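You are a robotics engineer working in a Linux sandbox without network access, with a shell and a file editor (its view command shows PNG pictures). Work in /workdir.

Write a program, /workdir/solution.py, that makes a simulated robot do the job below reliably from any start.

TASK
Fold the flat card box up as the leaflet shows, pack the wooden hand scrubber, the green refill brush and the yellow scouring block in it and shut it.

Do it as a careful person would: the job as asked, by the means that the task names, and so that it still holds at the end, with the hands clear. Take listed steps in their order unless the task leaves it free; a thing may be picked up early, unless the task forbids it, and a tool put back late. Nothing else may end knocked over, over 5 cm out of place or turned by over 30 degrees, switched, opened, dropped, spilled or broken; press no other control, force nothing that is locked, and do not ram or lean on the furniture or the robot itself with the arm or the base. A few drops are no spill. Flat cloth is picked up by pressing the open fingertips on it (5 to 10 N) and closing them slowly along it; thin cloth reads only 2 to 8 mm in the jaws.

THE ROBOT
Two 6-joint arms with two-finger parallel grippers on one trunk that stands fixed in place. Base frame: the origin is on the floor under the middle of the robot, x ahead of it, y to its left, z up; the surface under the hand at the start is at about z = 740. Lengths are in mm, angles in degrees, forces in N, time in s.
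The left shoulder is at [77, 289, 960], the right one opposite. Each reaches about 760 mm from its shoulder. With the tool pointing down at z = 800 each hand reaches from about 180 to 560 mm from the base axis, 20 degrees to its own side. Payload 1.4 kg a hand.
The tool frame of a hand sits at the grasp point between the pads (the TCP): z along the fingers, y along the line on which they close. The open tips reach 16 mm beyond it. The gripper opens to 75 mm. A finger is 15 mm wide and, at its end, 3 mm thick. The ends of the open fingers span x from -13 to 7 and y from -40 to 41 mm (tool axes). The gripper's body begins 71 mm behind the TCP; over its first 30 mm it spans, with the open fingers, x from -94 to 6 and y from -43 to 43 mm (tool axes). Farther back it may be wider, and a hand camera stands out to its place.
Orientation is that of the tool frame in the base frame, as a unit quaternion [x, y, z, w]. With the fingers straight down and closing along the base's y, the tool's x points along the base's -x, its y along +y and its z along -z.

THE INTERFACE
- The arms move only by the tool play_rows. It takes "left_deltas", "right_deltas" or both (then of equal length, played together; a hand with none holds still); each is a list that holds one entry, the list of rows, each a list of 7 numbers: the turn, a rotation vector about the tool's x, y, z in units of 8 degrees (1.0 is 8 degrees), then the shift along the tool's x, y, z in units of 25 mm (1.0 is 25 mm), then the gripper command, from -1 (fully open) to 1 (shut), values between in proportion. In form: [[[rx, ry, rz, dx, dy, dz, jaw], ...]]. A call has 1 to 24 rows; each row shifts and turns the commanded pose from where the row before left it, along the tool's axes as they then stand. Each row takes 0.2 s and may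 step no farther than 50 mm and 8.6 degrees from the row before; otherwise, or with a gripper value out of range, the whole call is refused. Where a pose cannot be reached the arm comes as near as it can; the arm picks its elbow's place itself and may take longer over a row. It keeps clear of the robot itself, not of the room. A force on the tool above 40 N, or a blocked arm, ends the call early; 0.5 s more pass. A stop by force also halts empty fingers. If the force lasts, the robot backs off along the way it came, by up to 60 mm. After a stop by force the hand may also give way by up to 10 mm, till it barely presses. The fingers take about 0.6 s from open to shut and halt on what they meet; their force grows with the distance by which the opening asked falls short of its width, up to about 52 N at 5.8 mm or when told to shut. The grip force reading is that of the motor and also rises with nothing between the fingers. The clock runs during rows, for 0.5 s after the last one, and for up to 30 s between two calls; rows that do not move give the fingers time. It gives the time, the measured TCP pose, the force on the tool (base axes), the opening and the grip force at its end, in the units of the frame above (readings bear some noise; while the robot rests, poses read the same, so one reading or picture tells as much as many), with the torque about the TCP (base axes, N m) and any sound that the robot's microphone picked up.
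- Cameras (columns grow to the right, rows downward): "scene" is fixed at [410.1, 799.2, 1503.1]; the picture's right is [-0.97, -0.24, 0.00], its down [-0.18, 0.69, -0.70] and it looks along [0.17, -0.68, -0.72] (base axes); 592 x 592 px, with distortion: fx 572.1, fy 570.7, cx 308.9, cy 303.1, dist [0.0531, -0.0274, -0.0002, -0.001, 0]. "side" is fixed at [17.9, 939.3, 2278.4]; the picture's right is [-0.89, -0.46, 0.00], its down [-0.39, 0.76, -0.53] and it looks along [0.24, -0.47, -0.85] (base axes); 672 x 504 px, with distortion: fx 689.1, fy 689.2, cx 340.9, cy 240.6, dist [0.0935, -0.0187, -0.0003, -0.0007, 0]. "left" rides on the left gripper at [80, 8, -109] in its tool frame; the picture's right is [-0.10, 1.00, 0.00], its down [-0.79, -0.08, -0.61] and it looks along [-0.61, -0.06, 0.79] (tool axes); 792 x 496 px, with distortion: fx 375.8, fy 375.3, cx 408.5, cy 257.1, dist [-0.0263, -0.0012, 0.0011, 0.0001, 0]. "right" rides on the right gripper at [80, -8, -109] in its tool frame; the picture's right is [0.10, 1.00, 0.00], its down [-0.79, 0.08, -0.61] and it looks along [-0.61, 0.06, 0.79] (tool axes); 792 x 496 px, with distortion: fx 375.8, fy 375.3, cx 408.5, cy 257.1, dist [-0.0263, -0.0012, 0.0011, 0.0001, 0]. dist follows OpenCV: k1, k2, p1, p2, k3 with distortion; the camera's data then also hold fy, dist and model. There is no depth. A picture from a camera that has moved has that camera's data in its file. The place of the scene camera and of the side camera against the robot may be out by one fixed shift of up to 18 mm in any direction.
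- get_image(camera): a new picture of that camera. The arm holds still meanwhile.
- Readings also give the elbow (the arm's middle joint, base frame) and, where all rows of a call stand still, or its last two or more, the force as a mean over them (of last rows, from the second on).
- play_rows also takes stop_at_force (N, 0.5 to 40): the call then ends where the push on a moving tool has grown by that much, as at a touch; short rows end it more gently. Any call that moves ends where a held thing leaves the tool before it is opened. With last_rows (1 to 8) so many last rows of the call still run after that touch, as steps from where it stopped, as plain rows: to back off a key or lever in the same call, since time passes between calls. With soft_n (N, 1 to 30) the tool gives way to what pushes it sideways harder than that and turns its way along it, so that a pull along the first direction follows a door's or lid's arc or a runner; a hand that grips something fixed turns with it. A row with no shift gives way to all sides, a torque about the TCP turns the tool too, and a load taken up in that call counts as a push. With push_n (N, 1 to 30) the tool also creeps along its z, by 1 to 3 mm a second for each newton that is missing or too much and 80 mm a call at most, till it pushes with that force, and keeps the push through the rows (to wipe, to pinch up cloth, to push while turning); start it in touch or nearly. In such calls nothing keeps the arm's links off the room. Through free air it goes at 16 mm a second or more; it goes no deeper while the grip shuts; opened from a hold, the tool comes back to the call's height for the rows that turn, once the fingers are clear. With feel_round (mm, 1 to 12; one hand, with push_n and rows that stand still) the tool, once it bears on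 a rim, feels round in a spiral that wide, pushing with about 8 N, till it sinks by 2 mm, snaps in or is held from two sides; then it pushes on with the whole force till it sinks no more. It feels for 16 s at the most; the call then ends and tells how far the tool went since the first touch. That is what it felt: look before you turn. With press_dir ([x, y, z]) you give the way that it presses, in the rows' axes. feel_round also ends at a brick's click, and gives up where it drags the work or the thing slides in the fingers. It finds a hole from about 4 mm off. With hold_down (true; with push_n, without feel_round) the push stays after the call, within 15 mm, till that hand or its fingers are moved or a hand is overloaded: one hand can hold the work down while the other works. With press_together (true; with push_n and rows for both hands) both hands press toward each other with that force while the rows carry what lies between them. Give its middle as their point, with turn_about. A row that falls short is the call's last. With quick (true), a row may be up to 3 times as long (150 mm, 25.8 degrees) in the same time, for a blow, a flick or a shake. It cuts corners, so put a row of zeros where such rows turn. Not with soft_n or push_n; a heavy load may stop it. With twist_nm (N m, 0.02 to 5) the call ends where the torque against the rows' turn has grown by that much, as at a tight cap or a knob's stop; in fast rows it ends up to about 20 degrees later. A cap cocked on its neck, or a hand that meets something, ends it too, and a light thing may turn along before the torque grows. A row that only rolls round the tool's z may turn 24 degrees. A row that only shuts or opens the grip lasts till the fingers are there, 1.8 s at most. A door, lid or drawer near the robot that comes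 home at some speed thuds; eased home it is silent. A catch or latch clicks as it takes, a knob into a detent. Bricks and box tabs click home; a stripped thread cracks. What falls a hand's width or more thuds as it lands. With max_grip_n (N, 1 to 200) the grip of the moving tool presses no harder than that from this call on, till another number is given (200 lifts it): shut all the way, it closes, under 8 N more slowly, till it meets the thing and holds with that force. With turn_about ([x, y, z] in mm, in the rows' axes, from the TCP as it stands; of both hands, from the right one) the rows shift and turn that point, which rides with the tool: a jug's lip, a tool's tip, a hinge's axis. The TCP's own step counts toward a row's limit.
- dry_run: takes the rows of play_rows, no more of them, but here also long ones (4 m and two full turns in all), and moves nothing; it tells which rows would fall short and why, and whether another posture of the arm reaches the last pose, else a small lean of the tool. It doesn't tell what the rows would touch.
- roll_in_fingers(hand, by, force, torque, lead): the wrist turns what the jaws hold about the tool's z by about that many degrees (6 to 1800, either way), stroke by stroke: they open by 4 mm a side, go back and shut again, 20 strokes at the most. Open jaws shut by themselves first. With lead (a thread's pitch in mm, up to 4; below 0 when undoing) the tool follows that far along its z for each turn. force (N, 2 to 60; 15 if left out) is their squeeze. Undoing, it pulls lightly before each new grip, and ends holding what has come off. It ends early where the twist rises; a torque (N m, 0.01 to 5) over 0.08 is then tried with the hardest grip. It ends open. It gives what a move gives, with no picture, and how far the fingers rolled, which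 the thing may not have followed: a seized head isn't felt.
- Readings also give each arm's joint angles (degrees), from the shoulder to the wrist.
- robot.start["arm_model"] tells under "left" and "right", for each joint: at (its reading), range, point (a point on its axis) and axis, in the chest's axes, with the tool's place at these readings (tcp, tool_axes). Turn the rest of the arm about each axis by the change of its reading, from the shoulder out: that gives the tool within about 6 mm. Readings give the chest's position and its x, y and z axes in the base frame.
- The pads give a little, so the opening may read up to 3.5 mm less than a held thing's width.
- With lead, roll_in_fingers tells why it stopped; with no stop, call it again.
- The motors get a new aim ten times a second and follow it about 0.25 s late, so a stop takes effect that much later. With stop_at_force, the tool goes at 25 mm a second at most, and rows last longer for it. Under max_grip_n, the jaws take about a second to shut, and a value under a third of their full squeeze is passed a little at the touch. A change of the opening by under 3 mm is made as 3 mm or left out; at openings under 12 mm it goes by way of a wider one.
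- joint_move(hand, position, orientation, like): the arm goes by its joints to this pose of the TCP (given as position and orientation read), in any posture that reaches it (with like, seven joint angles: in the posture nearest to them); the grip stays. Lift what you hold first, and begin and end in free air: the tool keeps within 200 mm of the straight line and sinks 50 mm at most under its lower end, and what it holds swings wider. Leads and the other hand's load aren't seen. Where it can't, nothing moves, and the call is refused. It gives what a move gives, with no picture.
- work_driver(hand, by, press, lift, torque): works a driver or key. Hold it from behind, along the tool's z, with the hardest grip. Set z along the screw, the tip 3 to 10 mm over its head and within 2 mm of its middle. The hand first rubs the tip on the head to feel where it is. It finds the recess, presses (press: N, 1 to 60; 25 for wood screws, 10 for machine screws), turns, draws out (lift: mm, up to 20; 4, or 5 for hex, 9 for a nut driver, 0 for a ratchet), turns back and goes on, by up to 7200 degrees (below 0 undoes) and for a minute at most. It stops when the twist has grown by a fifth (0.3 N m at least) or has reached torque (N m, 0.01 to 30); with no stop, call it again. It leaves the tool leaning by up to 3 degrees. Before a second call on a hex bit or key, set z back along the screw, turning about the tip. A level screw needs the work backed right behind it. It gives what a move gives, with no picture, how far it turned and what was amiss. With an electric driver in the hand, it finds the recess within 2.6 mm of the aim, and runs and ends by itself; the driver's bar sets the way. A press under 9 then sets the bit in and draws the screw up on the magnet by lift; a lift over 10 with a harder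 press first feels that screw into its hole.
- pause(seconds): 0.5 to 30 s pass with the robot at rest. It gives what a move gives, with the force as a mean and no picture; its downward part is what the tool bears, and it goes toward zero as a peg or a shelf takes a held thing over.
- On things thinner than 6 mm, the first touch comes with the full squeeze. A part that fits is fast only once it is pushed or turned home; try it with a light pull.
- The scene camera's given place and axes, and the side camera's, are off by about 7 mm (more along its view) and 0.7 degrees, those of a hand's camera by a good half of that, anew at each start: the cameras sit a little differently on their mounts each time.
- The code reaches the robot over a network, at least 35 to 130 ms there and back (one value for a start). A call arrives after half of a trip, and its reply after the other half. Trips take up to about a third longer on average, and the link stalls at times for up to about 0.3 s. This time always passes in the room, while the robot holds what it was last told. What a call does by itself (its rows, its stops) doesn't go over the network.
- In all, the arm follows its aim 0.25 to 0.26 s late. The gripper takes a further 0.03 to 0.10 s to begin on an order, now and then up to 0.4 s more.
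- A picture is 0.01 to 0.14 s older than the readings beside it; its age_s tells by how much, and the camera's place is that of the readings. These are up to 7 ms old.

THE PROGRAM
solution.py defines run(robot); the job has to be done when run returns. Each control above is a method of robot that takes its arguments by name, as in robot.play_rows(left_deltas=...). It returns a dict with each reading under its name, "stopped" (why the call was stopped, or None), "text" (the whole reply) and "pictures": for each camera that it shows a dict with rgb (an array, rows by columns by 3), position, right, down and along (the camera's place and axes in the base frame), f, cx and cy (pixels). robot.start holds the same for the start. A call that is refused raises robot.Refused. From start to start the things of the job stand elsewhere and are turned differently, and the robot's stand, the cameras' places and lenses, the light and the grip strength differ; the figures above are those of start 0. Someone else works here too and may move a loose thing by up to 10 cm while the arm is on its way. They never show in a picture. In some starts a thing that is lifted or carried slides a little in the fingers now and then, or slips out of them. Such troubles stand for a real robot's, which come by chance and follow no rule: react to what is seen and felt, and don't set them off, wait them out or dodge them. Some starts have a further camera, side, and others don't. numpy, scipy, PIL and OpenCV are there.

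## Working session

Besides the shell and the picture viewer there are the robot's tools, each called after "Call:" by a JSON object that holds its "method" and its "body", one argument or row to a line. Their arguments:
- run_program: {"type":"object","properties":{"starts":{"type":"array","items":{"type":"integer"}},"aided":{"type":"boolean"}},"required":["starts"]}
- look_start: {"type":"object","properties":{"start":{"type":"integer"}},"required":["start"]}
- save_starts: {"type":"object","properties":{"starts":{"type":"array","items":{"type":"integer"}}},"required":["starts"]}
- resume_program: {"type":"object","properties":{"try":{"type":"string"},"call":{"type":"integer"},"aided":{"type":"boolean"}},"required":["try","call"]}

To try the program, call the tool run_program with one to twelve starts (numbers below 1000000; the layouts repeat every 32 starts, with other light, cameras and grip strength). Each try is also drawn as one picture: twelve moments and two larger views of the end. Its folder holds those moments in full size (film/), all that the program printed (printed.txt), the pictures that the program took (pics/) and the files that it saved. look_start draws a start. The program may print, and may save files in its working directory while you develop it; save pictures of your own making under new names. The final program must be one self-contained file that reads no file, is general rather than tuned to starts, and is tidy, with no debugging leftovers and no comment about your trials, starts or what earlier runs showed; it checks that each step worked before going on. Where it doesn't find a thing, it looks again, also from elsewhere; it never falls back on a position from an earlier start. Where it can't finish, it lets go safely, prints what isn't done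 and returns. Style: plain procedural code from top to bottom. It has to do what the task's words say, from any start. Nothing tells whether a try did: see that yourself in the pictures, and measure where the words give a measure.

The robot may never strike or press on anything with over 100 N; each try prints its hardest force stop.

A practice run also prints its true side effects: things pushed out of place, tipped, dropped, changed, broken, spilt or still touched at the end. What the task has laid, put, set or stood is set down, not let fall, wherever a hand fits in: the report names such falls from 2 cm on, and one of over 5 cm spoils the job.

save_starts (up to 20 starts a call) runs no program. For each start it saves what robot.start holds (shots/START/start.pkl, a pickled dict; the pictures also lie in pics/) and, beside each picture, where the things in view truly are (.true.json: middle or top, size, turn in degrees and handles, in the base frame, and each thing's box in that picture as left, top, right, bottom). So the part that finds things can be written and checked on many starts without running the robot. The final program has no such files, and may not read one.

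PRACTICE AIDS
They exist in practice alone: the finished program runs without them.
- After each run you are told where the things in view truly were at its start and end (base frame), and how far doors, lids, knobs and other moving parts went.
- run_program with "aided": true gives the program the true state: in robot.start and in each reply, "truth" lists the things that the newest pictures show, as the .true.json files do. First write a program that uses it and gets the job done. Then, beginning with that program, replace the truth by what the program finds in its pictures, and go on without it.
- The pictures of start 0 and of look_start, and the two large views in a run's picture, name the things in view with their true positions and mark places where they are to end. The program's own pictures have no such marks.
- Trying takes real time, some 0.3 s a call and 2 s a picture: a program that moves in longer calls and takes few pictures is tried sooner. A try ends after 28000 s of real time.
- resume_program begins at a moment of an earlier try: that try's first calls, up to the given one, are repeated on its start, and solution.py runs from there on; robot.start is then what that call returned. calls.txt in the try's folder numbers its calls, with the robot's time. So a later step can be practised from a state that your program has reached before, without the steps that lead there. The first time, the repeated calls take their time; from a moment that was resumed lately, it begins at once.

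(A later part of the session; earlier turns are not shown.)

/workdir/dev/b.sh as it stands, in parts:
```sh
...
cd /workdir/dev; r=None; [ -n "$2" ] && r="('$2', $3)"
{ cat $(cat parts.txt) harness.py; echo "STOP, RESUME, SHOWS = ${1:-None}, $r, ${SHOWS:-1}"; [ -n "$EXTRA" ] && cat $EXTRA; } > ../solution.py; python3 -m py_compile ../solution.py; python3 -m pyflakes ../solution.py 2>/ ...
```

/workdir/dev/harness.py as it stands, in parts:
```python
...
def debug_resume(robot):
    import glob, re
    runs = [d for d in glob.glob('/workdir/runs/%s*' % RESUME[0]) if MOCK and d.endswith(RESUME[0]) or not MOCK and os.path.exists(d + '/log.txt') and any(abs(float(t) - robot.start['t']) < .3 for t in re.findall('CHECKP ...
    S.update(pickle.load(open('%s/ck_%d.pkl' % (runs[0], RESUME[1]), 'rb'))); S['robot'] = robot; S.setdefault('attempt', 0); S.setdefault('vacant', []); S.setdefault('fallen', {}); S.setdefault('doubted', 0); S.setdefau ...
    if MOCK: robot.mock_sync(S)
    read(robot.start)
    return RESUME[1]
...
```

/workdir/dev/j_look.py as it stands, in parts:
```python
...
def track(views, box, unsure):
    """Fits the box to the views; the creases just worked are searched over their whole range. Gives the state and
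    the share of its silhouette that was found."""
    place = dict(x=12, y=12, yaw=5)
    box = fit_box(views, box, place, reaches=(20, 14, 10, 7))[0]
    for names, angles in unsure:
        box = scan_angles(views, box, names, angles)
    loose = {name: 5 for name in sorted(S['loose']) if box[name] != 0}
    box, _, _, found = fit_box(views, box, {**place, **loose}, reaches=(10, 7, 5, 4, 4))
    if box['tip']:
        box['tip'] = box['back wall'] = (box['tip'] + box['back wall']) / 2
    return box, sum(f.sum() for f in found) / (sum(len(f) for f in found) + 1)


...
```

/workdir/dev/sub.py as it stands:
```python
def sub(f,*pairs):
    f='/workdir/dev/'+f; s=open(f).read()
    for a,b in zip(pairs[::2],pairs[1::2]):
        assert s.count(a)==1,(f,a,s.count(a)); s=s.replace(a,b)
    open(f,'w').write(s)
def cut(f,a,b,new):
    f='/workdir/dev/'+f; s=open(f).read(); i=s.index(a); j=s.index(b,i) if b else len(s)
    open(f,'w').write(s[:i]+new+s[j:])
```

```bash
cd /workdir && grep -n -B12 -A8 "held up" runs/070_start325/log.txt | cut -c1-240 | head -60; echo ======; grep -n -B12 -A5 "held up" runs/070_start328/log.txt | cut -c1-240 | head -40; echo =====; sed -n '/CHECKPOINT 4/,/CHECKPOINT 5/p' runs/070_start320/log.txt | cut -c1-220
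```

```text
120-    k7 7N gap 30 err [-5.1  2.6  0.4] LF=92 RF=92 RB=90 FW=90 WT=97 IW=10 r,off [19.4 -0.4] tip [  2.1 -63.5  40.3] F [ 1. -4. 10.]
121-  ODD None stopped in row 7 (right hand): the held thing left the tool; the commanded pose is now the measured one []
122-    k8 6N gap 21 err [-5.1  2.7  0.3] LF=90 RB=90 FW=89 WT=96 IW=48 r,off [18.3 -2.1] tip [  1.5 -67.6  36.6] F [4. 2. 4.]
123-    k9 7N gap 18 err [-5.2  2.7  0.4] LF=90 RB=90 FW=90 WT=98 IW=58 r,off [20.2 -2.1] tip [  1.1 -67.9  34.3] F [ 3. -3.  9.]
124-    k10 6N gap 26 err [-5.2  2.6  0.4] LF=90 RB=90 FW=90 WT=97 IW=56 r,off [36.7 -2.1] tip [  0.1 -64.4  21.8] F [ 1. -3.  9.]
125-    down 27 tip [  3.2 -65.9  14.5] F [2. 6. 5.]
126-    squeezed gap 9.0 err [-5.5  2.7  0.3] LF=90 RB=90 FW=90 WT=76 IW=104 tip [  1.4 -72.8  17.5] F [ 1.  2. -4.]
127-    strip 10 gap 9.2 grip 12 err [-5.3  3.4  0.3] LF=90 RB=90 FW=90 WT=79 IW=102 tip [  1.9 -73.2  15.2] F [ 0.  1. 12.]
128-  ODD click, click None []
129-    strip 16 gap 9.2 grip 12 err [-5.3  3.4  0.3] LF=90 RB=90 FW=90 WT=80 IW=100 tip [  2.3 -73.1  15.7] F [-2. -2. 17.]
130-  ODD None stopped in row 5 (right hand): the force on the tool passed its limit at 40 N (the readings are from after the stop); the commanded pose is now the measured one []
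131-      ['work', 'fold_front', 'seat_tabs', 'strip', 'follow'] (array([  9.1,  33.1, 122.9,  18. ,  69.9,  55.6]), [-0.6, 2.0, 6.5]) (array([43.1, 55. , 74.7, 50.6, 88.1, 50.3]), [-0.3, 0.0, 3.4])
132:PRINT the right arm was held up
133-    squeezed gap 8.5 err [-5.3  3.7  0.3] LF=90 RB=90 tip [ -0.6 -73.7  16.3] F [ 0. -1. -1.]
134-    strip 10 gap 9.0 grip 16 err [-5.3  3.7  0.3] LF=90 RB=90 tip [ -0.6 -73.2  16.9] F [ 0.  0. 14.]
135-    strip 16 gap 9.0 grip 16 err [-5.3  3.7  0.3] LF=90 RB=90 tip [  0.9 -73.8  17.8] F [ 1. -0. 20.]
136-    strip 22 gap 9.5 grip 17 err [-5.3  3.7  0.3] LF=90 RB=90 tip [  0.4 -73.   12.9] F [-1.  1. 23.]
137-  #52 look 0.93 at 354 100 -8 err [-5.3  0.5  0.2] LS=90 RS=90 LF=83(90) RF=88 LB=88 RB=94 FW=90 WT=84 IW=96
138-CHECKPOINT 4 852.2 real 1180 cpu 65 ['232444', '212508']
139-  in place back wall -1.29
140-  place [390 110 -35] -0.19
======
142-  place [340 220  16] -1.15
143-  place [420 220  16] -1.28
144-  place [360 260  -8] -1.29
145-  route [362.1 141.9 -79.5] [400 220   0] [-5.2 44.5  0.1] [20. 20. 30. 41. 44. 23. 20. 25. 31. 40. 35. 30.]
146-  carry left right side [30.  -0.2 -0.1 -0.5] 4 -0.0
147-  #39 glance left 72/79 at 364 139 -80 err [-9.5 -4.7  0.5]
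148- [0N 2.1] [1N 2.1] [1N 2.1] [1N 2.1] [1N 2.1] [1N 2.1] [1N 2.1]    led tip [95.4  0.6 31.3] F [ 6. -2. -0.]
149-  #40 look 0.92 at 399 222 0 err [-7.5 -0.7  0.8] LS=89 RS=91 LF=85 RF=86 LB=89(86) RB=90(86)
150-== front wall 0 right [13.   7.3 -0.9  2.6] 4 -1.21
151-  #41 glance left 63/73 at 399 221 -0 err [-7.3 -1.4  0.5]
152-  ODD None stopped in row 3 (left hand): the force on the tool passed its limit at 40 N (the readings are from after the stop); the commanded pose is now the measured one []
153-      ['work', 'fold_front', 'hold', 'go', 'follow'] (array([  3.6,  31.7, 117.8,  21.7,  91. ,  38.2]), [-0.6, -1.3, -0.3]) (array([ 47.4,  48.5,  42. ,  71.3,  77.4, -23.8]), [-1.2, -0.3, -0.8])
154:PRINT the left arm was held up
155-  #42 look 0.94 at 397 220 0 err [-8.  -1.8  0.5] LS=89 RS=91 LF=83(87) RF=87 LB=88 RB=89(86)
156-  in place front wall -1.21
157-  place [360 200   0] -3.5
158-  place [390 210   0] -1.55
159-  place [380 210 -16] -1.48
=====
CHECKPOINT 4 980.7 real 1352 cpu 66 ['231304', '194332']
== back wall 0 left left side [ 30.  -14.7  25.5  -0.4] -1.0
  #66 glance left 35/39 at 378 88 -1 err [-6.2 -3.7 -0.1]
 [1N 2.1] [3N 2.1] [4N 2.1] [4N 2.1] [3N 2.1] [1N 2.1] [1N 2.1]    led tip [-94.4  44.2  65.1] F [ 2.  0. -2.]
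  #67 look 0.31 at 372 73 -0 err [ -9.1 -18.5  -0.3  27. ] LS=90 RS=90 LF=86(90) RF=86(90) LB=90 RB=92 FW=90 WT=84 IW=96 BW=27(34)
  #68 look 0.93 at 378 89 -0 err [-3.2 -2.9 -0.2 16.3] LS=90 RS=90 LF=86(90) RF=86(90) LB=90 RB=92 FW=90 WT=84 IW=96 BW=16(34)
== back wall 0 left right side [ 30.   11.3 -23.    0.4] -0.04
  #69 glance left 25/49 at 376 91 -0 err [-4.7 -1.1 -0.5 16.5]
 [0N 2.0] [1N 2.0] [2N 2.0] [1N 2.0] [0N 2.0] [0N 2.0]    led tip [98.  46.1 65.3] F [-7.  2. -1.]
  #70 look 0.93 at 373 94 0 err [-5.6 -1.3  0.1] LS=90 RS=90 LF=86(90) RF=86(90) LB=90 RB=92 FW=90 WT=84 IW=96 BW=31
  in place back wall -1.19
  place [390 110 -35] -0.21
  route [372.6  93.8   0. ] [390 110 -35] [0.4 0.6 0.1] [51. 62. 72. 73. 72. 71. 70. 70. 70. 70. 70. 71.]
  carry left left side [30.   0.1 -0.  -0.5] 2 -0.0
  #71 glance left 55/55 at 374 90 -0 err [-4.4 -5.3 -0.3]
 [1N 2.1] [0N 2.1]    led tip [-98.4   1.7  30. ] F [-4.  0.  0.]
  #72 look 0.88 at 389 115 -35 err [-5.3 -2.6 -0. ] LS=90 RS=90 LF=86(90) RF=86(90) LB=90 RB=92 FW=90 WT=84 IW=96 BW=31
== back wall 0 left left side [ 30.  -38.4  45.4   0.8] -0.21
  #73 glance left 91/101 at 390 115 -36 err [-3.8 -3.4 -0.4]
 [0N 2.0] [1N 2.0] [2N 2.0] [2N 2.0] [1N 2.0] [1N 2.0] [1N 2.0]    led tip [-97.7  64.   47.8] F [-5. -1.  1.]
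  #74 look 0.85 at 385 112 -35 err [-5.2 -2.2  0.2  0.1] LS=90 RS=90 LF=86(90) RF=86(90) LB=90 RB=92(88) FW=90 WT=84 IW=96 BW=37
CHECKPOINT 5 1226.9 real 1668 cpu 91 ['231304', '209772']
```

```bash
cd /workdir/dev && cat > ed.py <<'E'
from sub import *
sub('j_look.py',
"""    if box['tip']:
        box['tip'] = box['back wall'] = (box['tip'] + box['back wall']) / 2
""",
"""    if box['tip'] > 10:
        box['tip'] = box['back wall'] = (box['tip'] + box['back wall']) / 2
    else:
        box['tip'] = 0
""")
sub('harness.py',"RESUME[1] > 8","RESUME[1] > 7")
E
python3 ed.py; cat allmock.sh mock.py att.py; cat c_model.py
```

```text
#!/bin/bash
# allmock.sh [layouts] : kinematic dry runs from the synthetic checkpoints
mkdir -p /tmp/mk; cp /workdir/solution.py /tmp/mk/solution.py
echo ${@:-$(seq 0 31)} | tr ' ' '\n' | xargs -P 2 -I{} sh -c 'OPENBLAS_NUM_THREADS=1 SOL=/tmp/mk/solution.py nice -n 15 python3 /workdir/dev/mock2.py syn_start{} 0 > /tmp/mk/{}.txt 2>&1'
import sys,pickle,os,numpy as np
from scipy.spatial.transform import Rotation as Rot
class Mock:
    class Refused(Exception): pass
    def __init__(s,n,g):
        s.g=g; s.start=pickle.load(open(f'/workdir/shots/{n}/start.pkl','rb')); s.r=dict(s.start); s.n=0; s.rows=0
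        from vlib import truth
        s.T=list(truth(n).values()); s.start['truth']=s.T; s.c={}
        for h in g['HANDS']:
            s.c[h]=g['shift'](s.r[h+'_position']); s.c[h][:3,:3]=Rot.from_quat(s.r[h+'_orientation']).as_matrix()
        s.q={h:g['ik'](h,s.c[h]) for h in s.c}
    def play_rows(s,**k):
        g=s.g; s.r=dict(s.r); s.n+=1; s.r['stopped']=None
        for h in s.c:
            for row in k.get(h+'_deltas',[[]])[0]:
                row=np.array(row); s.rows+=1; assert np.linalg.norm(row[3:6])<=2 and np.linalg.norm(row[:3])*8<=8.6 and abs(row[6])<=1
                s.c[h]=s.c[h]@g['shift'](row[3:6]*25)@g['turn'](row[:3]*8); q=g['ik'](h,s.c[h])
                if g['margin'](q)<0.01: print('MOCK: limit',h,q.round())
                s.q[h]=np.clip(s.q[h],q-g['FRICTION'],q+g['FRICTION']); s.r[h+'_finger_gap']=(1-row[6])*37.5
            ql=s.q[h]-g['S'].get(h,{}).get('load',0); T=g['fk'](h,ql)
            s.r[h+'_position']=list(T[:3,3]);s.r[h+'_orientation']=list(Rot.from_matrix(T[:3,:3]).as_quat());s.r[h+'_joint angles']=list(np.insert(ql,2,0))
        return s.r
    def mock_sync(s,S):
        for h in s.c: s.c[h]=s.g['fk'](h,S[h]['command']); s.q[h]=S[h]['q']+S[h]['load']
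        s.start=s.play_rows()
    def joint_move(s,**k): return s.r
    def pause(s,seconds): return s.r
    def get_image(s,camera): return dict(pictures=s.start['pictures'],truth=s.T)
if __name__=='__main__':
    os.makedirs('/tmp/mock',exist_ok=True); os.chdir('/tmp/mock'); os.system('rm -f s*.png'); g={}; exec(open('/workdir/solution.py').read(),g); m=Mock(int(sys.argv[1]),g); g['run'](m); print('calls',m.n,'rows',m.rows)
import re,glob,sys,collections
SH={'left side':'LS','right side':'RS','left front ear':'LF','right front ear':'RF','left back ear':'LB','right back ear':'RB','front wall':'FW','back wall':'BW','lid':'LID','lid flap':'FL','left lid wing':'LW','right lid wing':'RW','base':'low'}
for pat in sys.argv[1:]:
  for f in sorted(glob.glob(f'/workdir/runs/{pat}_*/log.txt')):
    T=open(f).read(); c=collections.Counter()
    for m in re.finditer(r'^== ([a-z ]+?) (\d+) ',T,re.M):
        if m[2]!='93': c[SH.get(m[1],m[1])]+=1
    ck=re.findall(r'CHECKPOINT (\d+) (\S+)',T)
    pr=collections.Counter(x[:44] for x in re.findall(r'PRINT (.*)',T))
    print(f[14:-8],'ck',*ck[-1],{k:v for k,v in c.items() if v>1},'packs',T.count('== pack'),'carries',T.count('  carry '),'stops',T.count('passed its limit'),'thud',T.count('ODD thud'),dict(pr))

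# ---------------------------------------------------------------- the box
# The blank's frame has its origin under the middle of the base, y toward the lid and z up. A panel has a parent,
# the direction in which it leaves its crease, the crease's distance and an outline. A state of the box gives its
# place (x, y, yaw), how far it is tipped onto its back and each panel's angle; the values may be arrays.

CARD = 3.
PLACE = ('x', 'y', 'yaw')
UP = np.array([0, 0, 1.])


def mirrored(half):
    return half + [(-x, y) for x, y in half[::-1]]


PANELS = {
    'base': (None, (0, 0), 0, mirrored([(96.5, -76.6), (96.5, 76.4)])),
    'front wall': ('base', (0, -1), 76.6, mirrored([(97, -129.8), (97, -76.6)])),
    'wall top': ('front wall', (0, -1), 129.8, mirrored([(94.5, -136.6), (94.5, -129.8)])),
    'inner wall': ('wall top', (0, -1), 136.6, mirrored([(93, -187.3), (94.3, -136.6)])),
    'back wall': ('base', (0, 1), 76.4, mirrored([(97, 76.4), (97, 129.3)])),
    'lid': ('back wall', (0, 1), 129.3, mirrored([(92, 129.3), (92, 272.2)])),
    'lid flap': ('lid', (0, 1), 272.2, mirrored([(88, 272.2), (77, 317)])),
}
for hand_name in HANDS:
    sx = -SIDE[hand_name]
    for part, parent, way, crease, outline in (
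            ('side', 'base', (sx, 0), 96.5, [(96.5, -74), (150, -74), (150, 74), (96.5, 74)]),
            ('front ear', hand_name + ' side', (0, -1), 73.2,
             [(100, -132), (139.5, -132), (148, -112.5), (148, -73.2), (100, -73.2)]),
            ('back ear', hand_name + ' side', (0, 1), 73.2,
             [(100, 73.2), (148, 73.2), (148, 112.5), (139.5, 132), (100, 132)]),
            ('lid wing', 'lid', (sx, 0), 92,
             [(92, 132), (103, 137), (115, 147), (126, 160), (133, 172), (137, 185), (137, 248), (92, 265)])):
        PANELS[hand_name + ' ' + part] = (parent, way, crease, [(sx * x, y) for x, y in outline[::sx]])

SIDES, EARS, WINGS = ([name for name in PANELS if name.endswith(kind)] for kind in ('side', 'ear', 'wing'))

# On the flat blank: x out along the panel, y along its crease, z up.
CREASES = {name: rz(atand(dy, dx)) @ shift([distance, 0, CARD / 2]) for name, (_, (dx, dy), distance, _) in PANELS.items()}


def state(changes):
    return {**S['box'], **changes}


def stages(changes, at):
    """The states at these places along a chain of changes; place 0 is the present state."""
    chain = [S['box']]
    for change in changes:
        chain.append({**chain[-1], **change})
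    return {key: np.interp(at, np.arange(len(chain)), [box[key] for box in chain]) for key in S['box']}


def blank_pose(box=None):
    box = box or S['box']
    return shift(vec(box['x'], box['y'], TABLE)) @ rz(box['yaw'])


def folded(name, angle):
    return CREASES[name] @ ry(-np.asarray(angle, float)) @ inv(CREASES[name])


def panel_poses(box=None):
    """For each panel, what carries it from the flat blank to its place in the robot's frame."""
    box = box or S['box']
    poses = {'base': blank_pose(box) @ folded('back wall', -box['tip'])}
    for name, (parent, *_) in PANELS.items():
        if parent:
            poses[name] = poses[parent] @ folded(name, box[name])
    return poses


def plane(name, box=None):
    """The crease frame of a panel, turned with the panel."""
    return panel_poses(box)[name] @ CREASES[name]


def hinge(name):
    """The crease frame of a panel as it would be with the panel unfolded."""
    return plane(name, state({name: 0}))


def face(name, box, radius, along=0., off=0.):
    """The point at a distance off from the outer face of a panel."""
    return (plane(name, box) @ shift(vec(radius, along, -CARD / 2 - np.asarray(off, float))))[..., :3, 3]


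def lying():
    return [name for name, T in panel_poses().items() if T[2, 2] > .99 and T[2, 3] < TABLE + 15]


# ---------------------------------------------------------------- clearance (the arm as a set of balls)

FINGER_SECTIONS = [(15.5, -4.2, 6.8, 2.4), (-13, -26, 8.6, 7), (-29, -38.5, 9, 12), (-47, -62, 10, 19),
                   (-64, -94, 10, 27)]  # z, least x, most x, thickness
GRID = vec(*np.mgrid[100:1001:5, -600:751:5], TABLE)  # places on the table
TIP_BALLS = 18  # the first balls are those of the fingers' ends


def finger_section(z):
    sections = np.array(FINGER_SECTIONS[::-1])
    return [np.interp(z, sections[:, 0], sections[:, i]) for i in (1, 2, 3)]


def tool_balls(h):
    """Rows of middle, radius and the way in which the ball moves as the jaws open."""
    balls = []
    for z, n in ((12, 3), (0, 3), (-13, 3), (-28, 3), (-45, 4), (-63, 5)):
        x0, x1, thick = finger_section(z)
        r = thick / 2 + .5
        balls += [(x, s * thick / 2, z, r, s) for x in np.linspace(x0 + r, x1 - r, n) for s in (1, -1)]
    balls += [(x, y, -87, 18, 0) for x in (-78, -44, -10) for y in (-27, 0, 27)]
    balls += [(-44, 0, z, 31, 0) for z in (-115, -145, -175)]
    balls += [(x, 0, -120, 8, 0) for x in (0, 20, 40, 60)] + [(87, 8 * SIDE[h], -117, 18, 0)]
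    return np.array(balls)


TOOL_BALLS = {h: tool_balls(h) for h in HANDS}
LINK_BALLS = [(4, np.array([(64, 0, 0, 37)])), (3, np.array([(0, 0, 0, 44)])),
              (2, np.array([(0, 0, 0, 50)] + [(x, 0, 60, 38) for x in (40, 90, 140, 190)])),
              (1, np.array([(0, 0, z, 42) for z in (70, 135, 200)]))]


def arm_balls(h, q, gap):
    """Middles and radii."""
    F, tool = links(h, q + S[h]['cal'][:6]), TOOL_BALLS[h]
    middles = [apply(F[6], tool[:, :3] + vec(0, np.multiply.outer(gap, tool[:, 4]) / 2, 0))]
    middles += [apply(F[i], balls[:, :3]) for i, balls in LINK_BALLS]
    return np.concatenate(middles, -2) + S[h]['cal'][6:9], np.concatenate([tool[:, 3]] + [b[:, 3] for _, b in LINK_BALLS])


def box_distance(points, box=None, skip=()):
    least = np.full(points.shape[:-1], 1e6)
    for name, T in panel_poses(box).items():
        if name not in skip:
            outline = np.array(PANELS[name][3])
            X = apply(inv(T), points)
            X -= np.clip(X, np.r_[outline.min(0), 0], np.r_[outline.max(0), CARD])
            least = np.minimum(least, np.einsum('...i,...i', X, X))
    return np.sqrt(least)


def body_distance(points):
    """To the plate that carries the arms, and to the trunk below it."""
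    plate = np.hypot(np.maximum(points[..., 0] - 196, 0), np.maximum(np.abs(points[..., 2] - 853) - 45, 0))
    return np.minimum(plate, np.hypot(np.maximum(norm(points[..., :2]) - 120, 0), np.maximum(points[..., 2] - 853, 0)))


def own_distance(h, middles, radii):
    """From the hand's camera to its own shoulder and upper arm."""
    camera = middles[..., len(TOOL_BALLS[h]) - 1, :]
    upper_arm = (norm(middles[..., -3:, :] - camera[..., None, :]) - radii[-3:]).min(-1)
    return np.minimum(upper_arm, norm(camera - shoulder(h) - [20, 0, 0]) - 60) - TOOL_BALLS[h][-1, 3]


def cell_of(points):
    return (points[..., :2] - GRID[0, 0, :2]) / 5


def room_distance(points):
    """To the robot's body and to what stands on the table."""
    i, j = np.moveaxis(np.clip(cell_of(points) + .5, 0, np.array(GRID.shape[:2]) - 1).astype(int), -1, 0)
    least = body_distance(points)
    for height, beside in S['clutter']:
        least = np.minimum(least, np.hypot(beside[i, j], np.maximum(points[..., 2] - TABLE - height, 0)))
    return least


def arm_distance(points, balls):
    middles, radii = balls
    parts = np.array_split(points.reshape(-1, 3), points.size // 1000 + 1)
    return np.concatenate([(cdist(part, middles) - radii).min(1) for part in parts]).reshape(points.shape[:-1])


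def other_arm(h):
    return arm_balls(OTHER[h], S[OTHER[h]]['q'], opening(OTHER[h]))


def clearance(h, q, gap, box=None, other=None, skip=(), tips=True):
    """Least distance of the arm from box, room and other arm. With tips False the fingers' ends may touch box and
    table, and with 'tray' among what to skip they may go in among the things there."""
    middles, radii = arm_balls(h, q, gap)
    near, room = np.minimum(box_distance(middles, box, skip), middles[..., 2] - TABLE), room_distance(middles)
    near[..., :0 if tips else TIP_BALLS] = room[..., :TIP_BALLS * ('tray' in skip)] = 1e3
    apart = arm_distance(middles, other) - 12 if other else 1e3
    return np.minimum((np.minimum(np.minimum(near, room), apart) - radii).min(-1), own_distance(h, middles, radii) + 10)


RIM = {name: np.array([(*X, 0) for a, b in zip(outline, np.roll(outline, 1, 0))
                       for X in np.linspace(a, b, int(norm(b - a) / 40) + 1, endpoint=False)])
       for name, (*_, outline) in PANELS.items()}


def box_middle(box=None):
    """The centre of mass."""
    areas = {name: cv2.contourArea(np.float32(outline)) for name, (*_, outline) in PANELS.items()}
    return sum(areas[name] * apply(T, RIM[name].mean(0)) for name, T in panel_poses(box).items()) / sum(areas.values())


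def box_room(box):
    """How far the box is from anything in the room, and from tipping over the table's edge."""
    rooms = [room_distance(apply(T, RIM[name])).min(-1) for name, T in panel_poses(box).items()]
    return np.min(rooms + [box_middle(box)[..., 0] - S['edge'] - 30], 0)


def search(score, low, high):
    """The best set of parameters within bounds, and its score; score takes many sets at once."""
    rng = np.random.default_rng(S['attempt'])
    low, high = np.array(low, float), np.array(high, float)
    X = rng.uniform(low, high, (400 * min(S['attempt'] + 1, 3), len(low)))
    for spread in (.2, .12, .08, .05, .03, .02):
        best = X[np.argsort(-score(X))[:8]]
        X = np.vstack([best, np.clip(np.repeat(best, 12, 0) + rng.normal(0, spread, (96, len(low))) * (high - low),
                                     low, high)])
    scores = score(X)
    return X[scores.argmax()], scores.max()


def merit(q, clear, wanted=12):
    """0 where the joints and the clearance leave enough to spare, about -1 where they leave nothing."""
    return np.minimum(margin(q) / 10 - 1, 0) + np.minimum(clear / wanted - 1, 0)


def stand_off(h, T, distance):
    """The pose so far back along the fingers; at the edge of its reach the hand tilts about the fingertips."""
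    def poses(P):
        return backed(T, distance) @ shift(TIP) @ turn(P) @ shift(-TIP)

    def spare(P):
        q = joints(h, poses(P))
        middles, radii = arm_balls(h, q, 0)
        return np.minimum(margin(q) - 4, 0) + np.minimum((body_distance(middles) - radii).min(-1), 0) / 3

    if spare(np.zeros(3)) == 0:
        return backed(T, distance)
    return poses(search(lambda P: spare(P) - norm(P) / 5, [-25] * 3, [25] * 3)[0])


def back_off(h, distance):
    go(h, stand_off(h, true_pose(h), distance))


PARKED = np.array([-30, 0, 95, 70, 90, 0.])


def travel(h, goal, gap=None):
    """Takes the arm through free air to these joint angles, by a detour where need be. The jaws move half way."""
    middles, radii = arm_balls(h, goal, 75)
    if 'holds' not in S[OTHER[h]] and (arm_distance(middles, other_arm(h)) - radii).min() < 45:
        park(OTHER[h])
    start, other = S[h]['q'], other_arm(h)
    gaps = {opening(h), opening(h) if gap is None else gap}
    rng = np.random.default_rng(0)

    def clear(q):
        return np.min([clearance(h, q, g, other=other) for g in gaps], 0)

    t = np.linspace(0, 1, 25)[:, None]
    rise = min(norm(middles - arm_balls(h, start, 75)[0]).max() / 3, 150) * t[:, 0]
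    wanted = np.minimum(np.minimum(clear(start) + rise, clear(goal) + rise[::-1]) - 2, 25)
    routes = [np.broadcast_to(start, (25, 6)) + t * (goal - start)]
    for size in (4, 8, 16, 30, 45):
        if (clear(routes[0]) >= wanted).all():
            break
        bends = rng.normal(0, size, (2, 60, 1, 6))
        tries = routes[0] + 6 * t * (1 - t) * (bends[0] * t + bends[1] * (1 - t))
        tries = np.concatenate([routes[0][None], np.clip(tries, LIMITS[:, 0] + 2, LIMITS[:, 1] - 2)])
        length = norm(np.diff(tries, axis=1)).sum(1)
        routes = tries[np.argsort(length / 100 - np.minimum(clear(tries) - wanted, 0).min(1))]
    debug_tight(h, clear(routes[0]), wanted)
    route = routes[0]
    along = np.r_[0, np.cumsum(np.abs(np.diff(route, axis=0)).max(1) + 1e-6)]
    n = int(along[-1] / 5) + 3
    at = along[-1] * (.6 * np.arange(1, n + 1) / n + .4 * sind(90 * np.arange(1, n + 1) / n)**2)
    follow(h, vec(*[np.interp(at, along, joint) for joint in route.T]),
           None if gap is None else [S[h]['gap']] * (n // 2) + [gap])


def park(h):
    if np.abs(S[h]['q'] - PARKED).max() > 4:
        travel(h, PARKED)
```

```bash
cd /workdir/dev && for f in $(cat parts.txt); do awk -v f=$f 'length($0)>120 && $0 !~ /^ *(debug|show)/ {print f":"NR": "$0}' $f; done
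```

```text
b_move.py:34:                                    orientation=list(reply[h + '_orientation']), like=list(np.insert(hand['command'], 2, 0))))
b_move.py:60:             harmless = 'held thing' in stopped or OTHER[h] + ' hand' in stopped if stopped else 'from this posture' in text
c_model.py:40: CREASES = {name: rz(atand(dy, dx)) @ shift([distance, 0, CARD / 2]) for name, (_, (dx, dy), distance, _) in PANELS.items()}
c_model.py:130:     return np.concatenate(middles, -2) + S[h]['cal'][6:9], np.concatenate([tool[:, 3]] + [b[:, 3] for _, b in LINK_BALLS])
g_see.py:134:     grid = at[:, None] + offsets[:, None] * normal[:, None] + np.multiply.outer([-2, 0, 2], normal[:, None, ::-1] * [1, -1])
g_see.py:207:     grid = vec(*np.meshgrid(steps, steps, np.arange(-turns, turns + 1, 10))).reshape(-1, 3) + [box['x'], box['y'], box['yaw']]
g_see.py:209:     best, _ = max((search(score, P - [25, 25, 10], P + [25, 25, 10]) for P in grid[np.argsort(-scores)[:3]]), key=second)
h_start.py:53:         return shift(points.mean(0)) @ leaning(P) @ shift(vec(0, 0, -P[..., 3])) @ ry(P[..., 4]) @ shift(-S[h]['mount'][:3, 3])
h_start.py:96:             fits = [fit_box([view], box, {}, (15, 3), WIDE) for box in (S['box'], locate_box([view], S['box'], 100, 30))]
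h_start.py:106:         return [dict(view, pose=blank_pose() @ camera) for view, (_, _, camera, _), miss in zip(views, sightings, misses) if miss < 4]
h_start.py:138:     S['clutter'] = [(height, np.maximum(distance_transform_edt(free) * 5 - 5, 0)) for height, free in ((26, bare), (60, bare | low))]
h_start.py:171:         travel(h, viewpoint(h, vec([200, 200, 400, 400], y + np.array([-130, 130, -130, 130]), TABLE), (0, 10, 0, 380)), 0)
i_items.py:62:             apart, labels = cv2.distanceTransformWithLabels(np.uint8(cv2.distanceTransform(marks, cv2.DIST_L2, 5) < neck), cv2.DIST_L2, 5)
i_items.py:103:     places += [((x, y, TABLE), (-15, 15, roll, 400)) for x, y, roll in ((580, -150, 0), (300, -200, -50), (430, 150, 0))]
j_look.py:32:     points = np.vstack([apply(T, RIM[name]) for box, names in shown for name, T in panel_poses(box).items() if name in names])
j_look.py:43:             others = [locate_box(views, guess, 125, 40) for guess in guesses] + [state({'tip': 0})] * bool(S['box']['tip'])
d_fold.py:49:         clear = np.minimum(clearance(h, every, 0, boxes, tips=False), box_distance(tips, boxes, touched)[..., 0] - 6).min(1)
d_fold.py:56:                 - norm(norm(slack(h, q))) / 25 + .25 - strain + np.minimum(apart / 60 - 1, 0) / 3 - off_table(apply(T, TIP))
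d_fold.py:173:         cramped = np.clip(46 - q[..., 2], 0, 20) / 15 + np.clip(10 - (body_distance(middles) - radii).min(-1), 0, 15) / 10
d_fold.py:174:         return (((P - [8, 0, 0, middle, 38, 0]) / [30, 50, 99, 100, 50, 60])**2).sum(1) + prying * (not a[2]) + cramped.max(1)
d_fold.py:245:         return np.maximum([4, 11, 10, 5, -8, -2] - spare, 0).max(1) / 10 + ((P / [120, 120, 999, 90, 90, 400])**2).sum(1)
d_fold.py:250:     spot, held = plan_hold(OTHER[h], work, state({name: a[1::2]}), (-70, -120), (70, 160)) if value > poor() else (None, 0)
d_fold.py:329:     spot, held = plan_hold(OTHER[h], work, roll_state(k[::2])[0], (-70, 0), (70, 55), (0, 15)) if value > poor() else (None, 0)
d_fold.py:352:         pry(h, name, P, face('inner wall', state(dict.fromkeys(FRONT, a)), 50.7, P[3]), np.interp(a, [2, 10], [10.8, 8.8]))
d_fold.py:543:         return shift(t * way) @ blank_pose() @ shift(vec(P[..., 0], P[..., 1], CARD)) @ rz(P[..., 2]) @ DOWN @ shift(-TIP)
d_fold.py:630:     return [{'back wall': 45, 'lid': 25}, {'lid': 63 + 7 * min(S['attempt'], 2)}, {'back wall': 38, 'lid': 18, 'lid flap': 95}]
e_pack.py:58:     P, value = plan_stroke(h, poses, [gap, gap, ITEMS[name][1], ITEMS[name][1] + 12], None, (-45, -12, -180, -180, -.55),
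f_shut.py:41:         force = push(h, astride_poses(P, k), plane('lid', stages(SHUTTING, k))[:, :3, 2], force, most=most, point=finger)
k_main.py:80:     """The wings are folded while the tray is tipped onto its back wall. If it comes down too soon, it is tipped again."""
k_main.py:94:         name = min(attempts, key=lambda name: attempts[name] - 3 * in_box(S[name]) + 1.5 * (best_grasp(name, S[name])[0] < GOOD))
k_main.py:115:     ('setting the sides upright', lambda: work(SIDES, plan_upright, set_upright, 0, EAR_HOME, lambda name, tries: tries or S['box'][name] > 86)),
k_main.py:116:     ('rolling the front wall', lambda: work(['front wall'], plan_front, fold_front, 0, FRONT_HOME, lambda *_: S['seated'])),
k_main.py:118:     ('laying the tray down', lambda: work(['base'], plan_lowering, lower_tray, 0, LID_HOME, lambda *_: not S['box']['tip'])),
```

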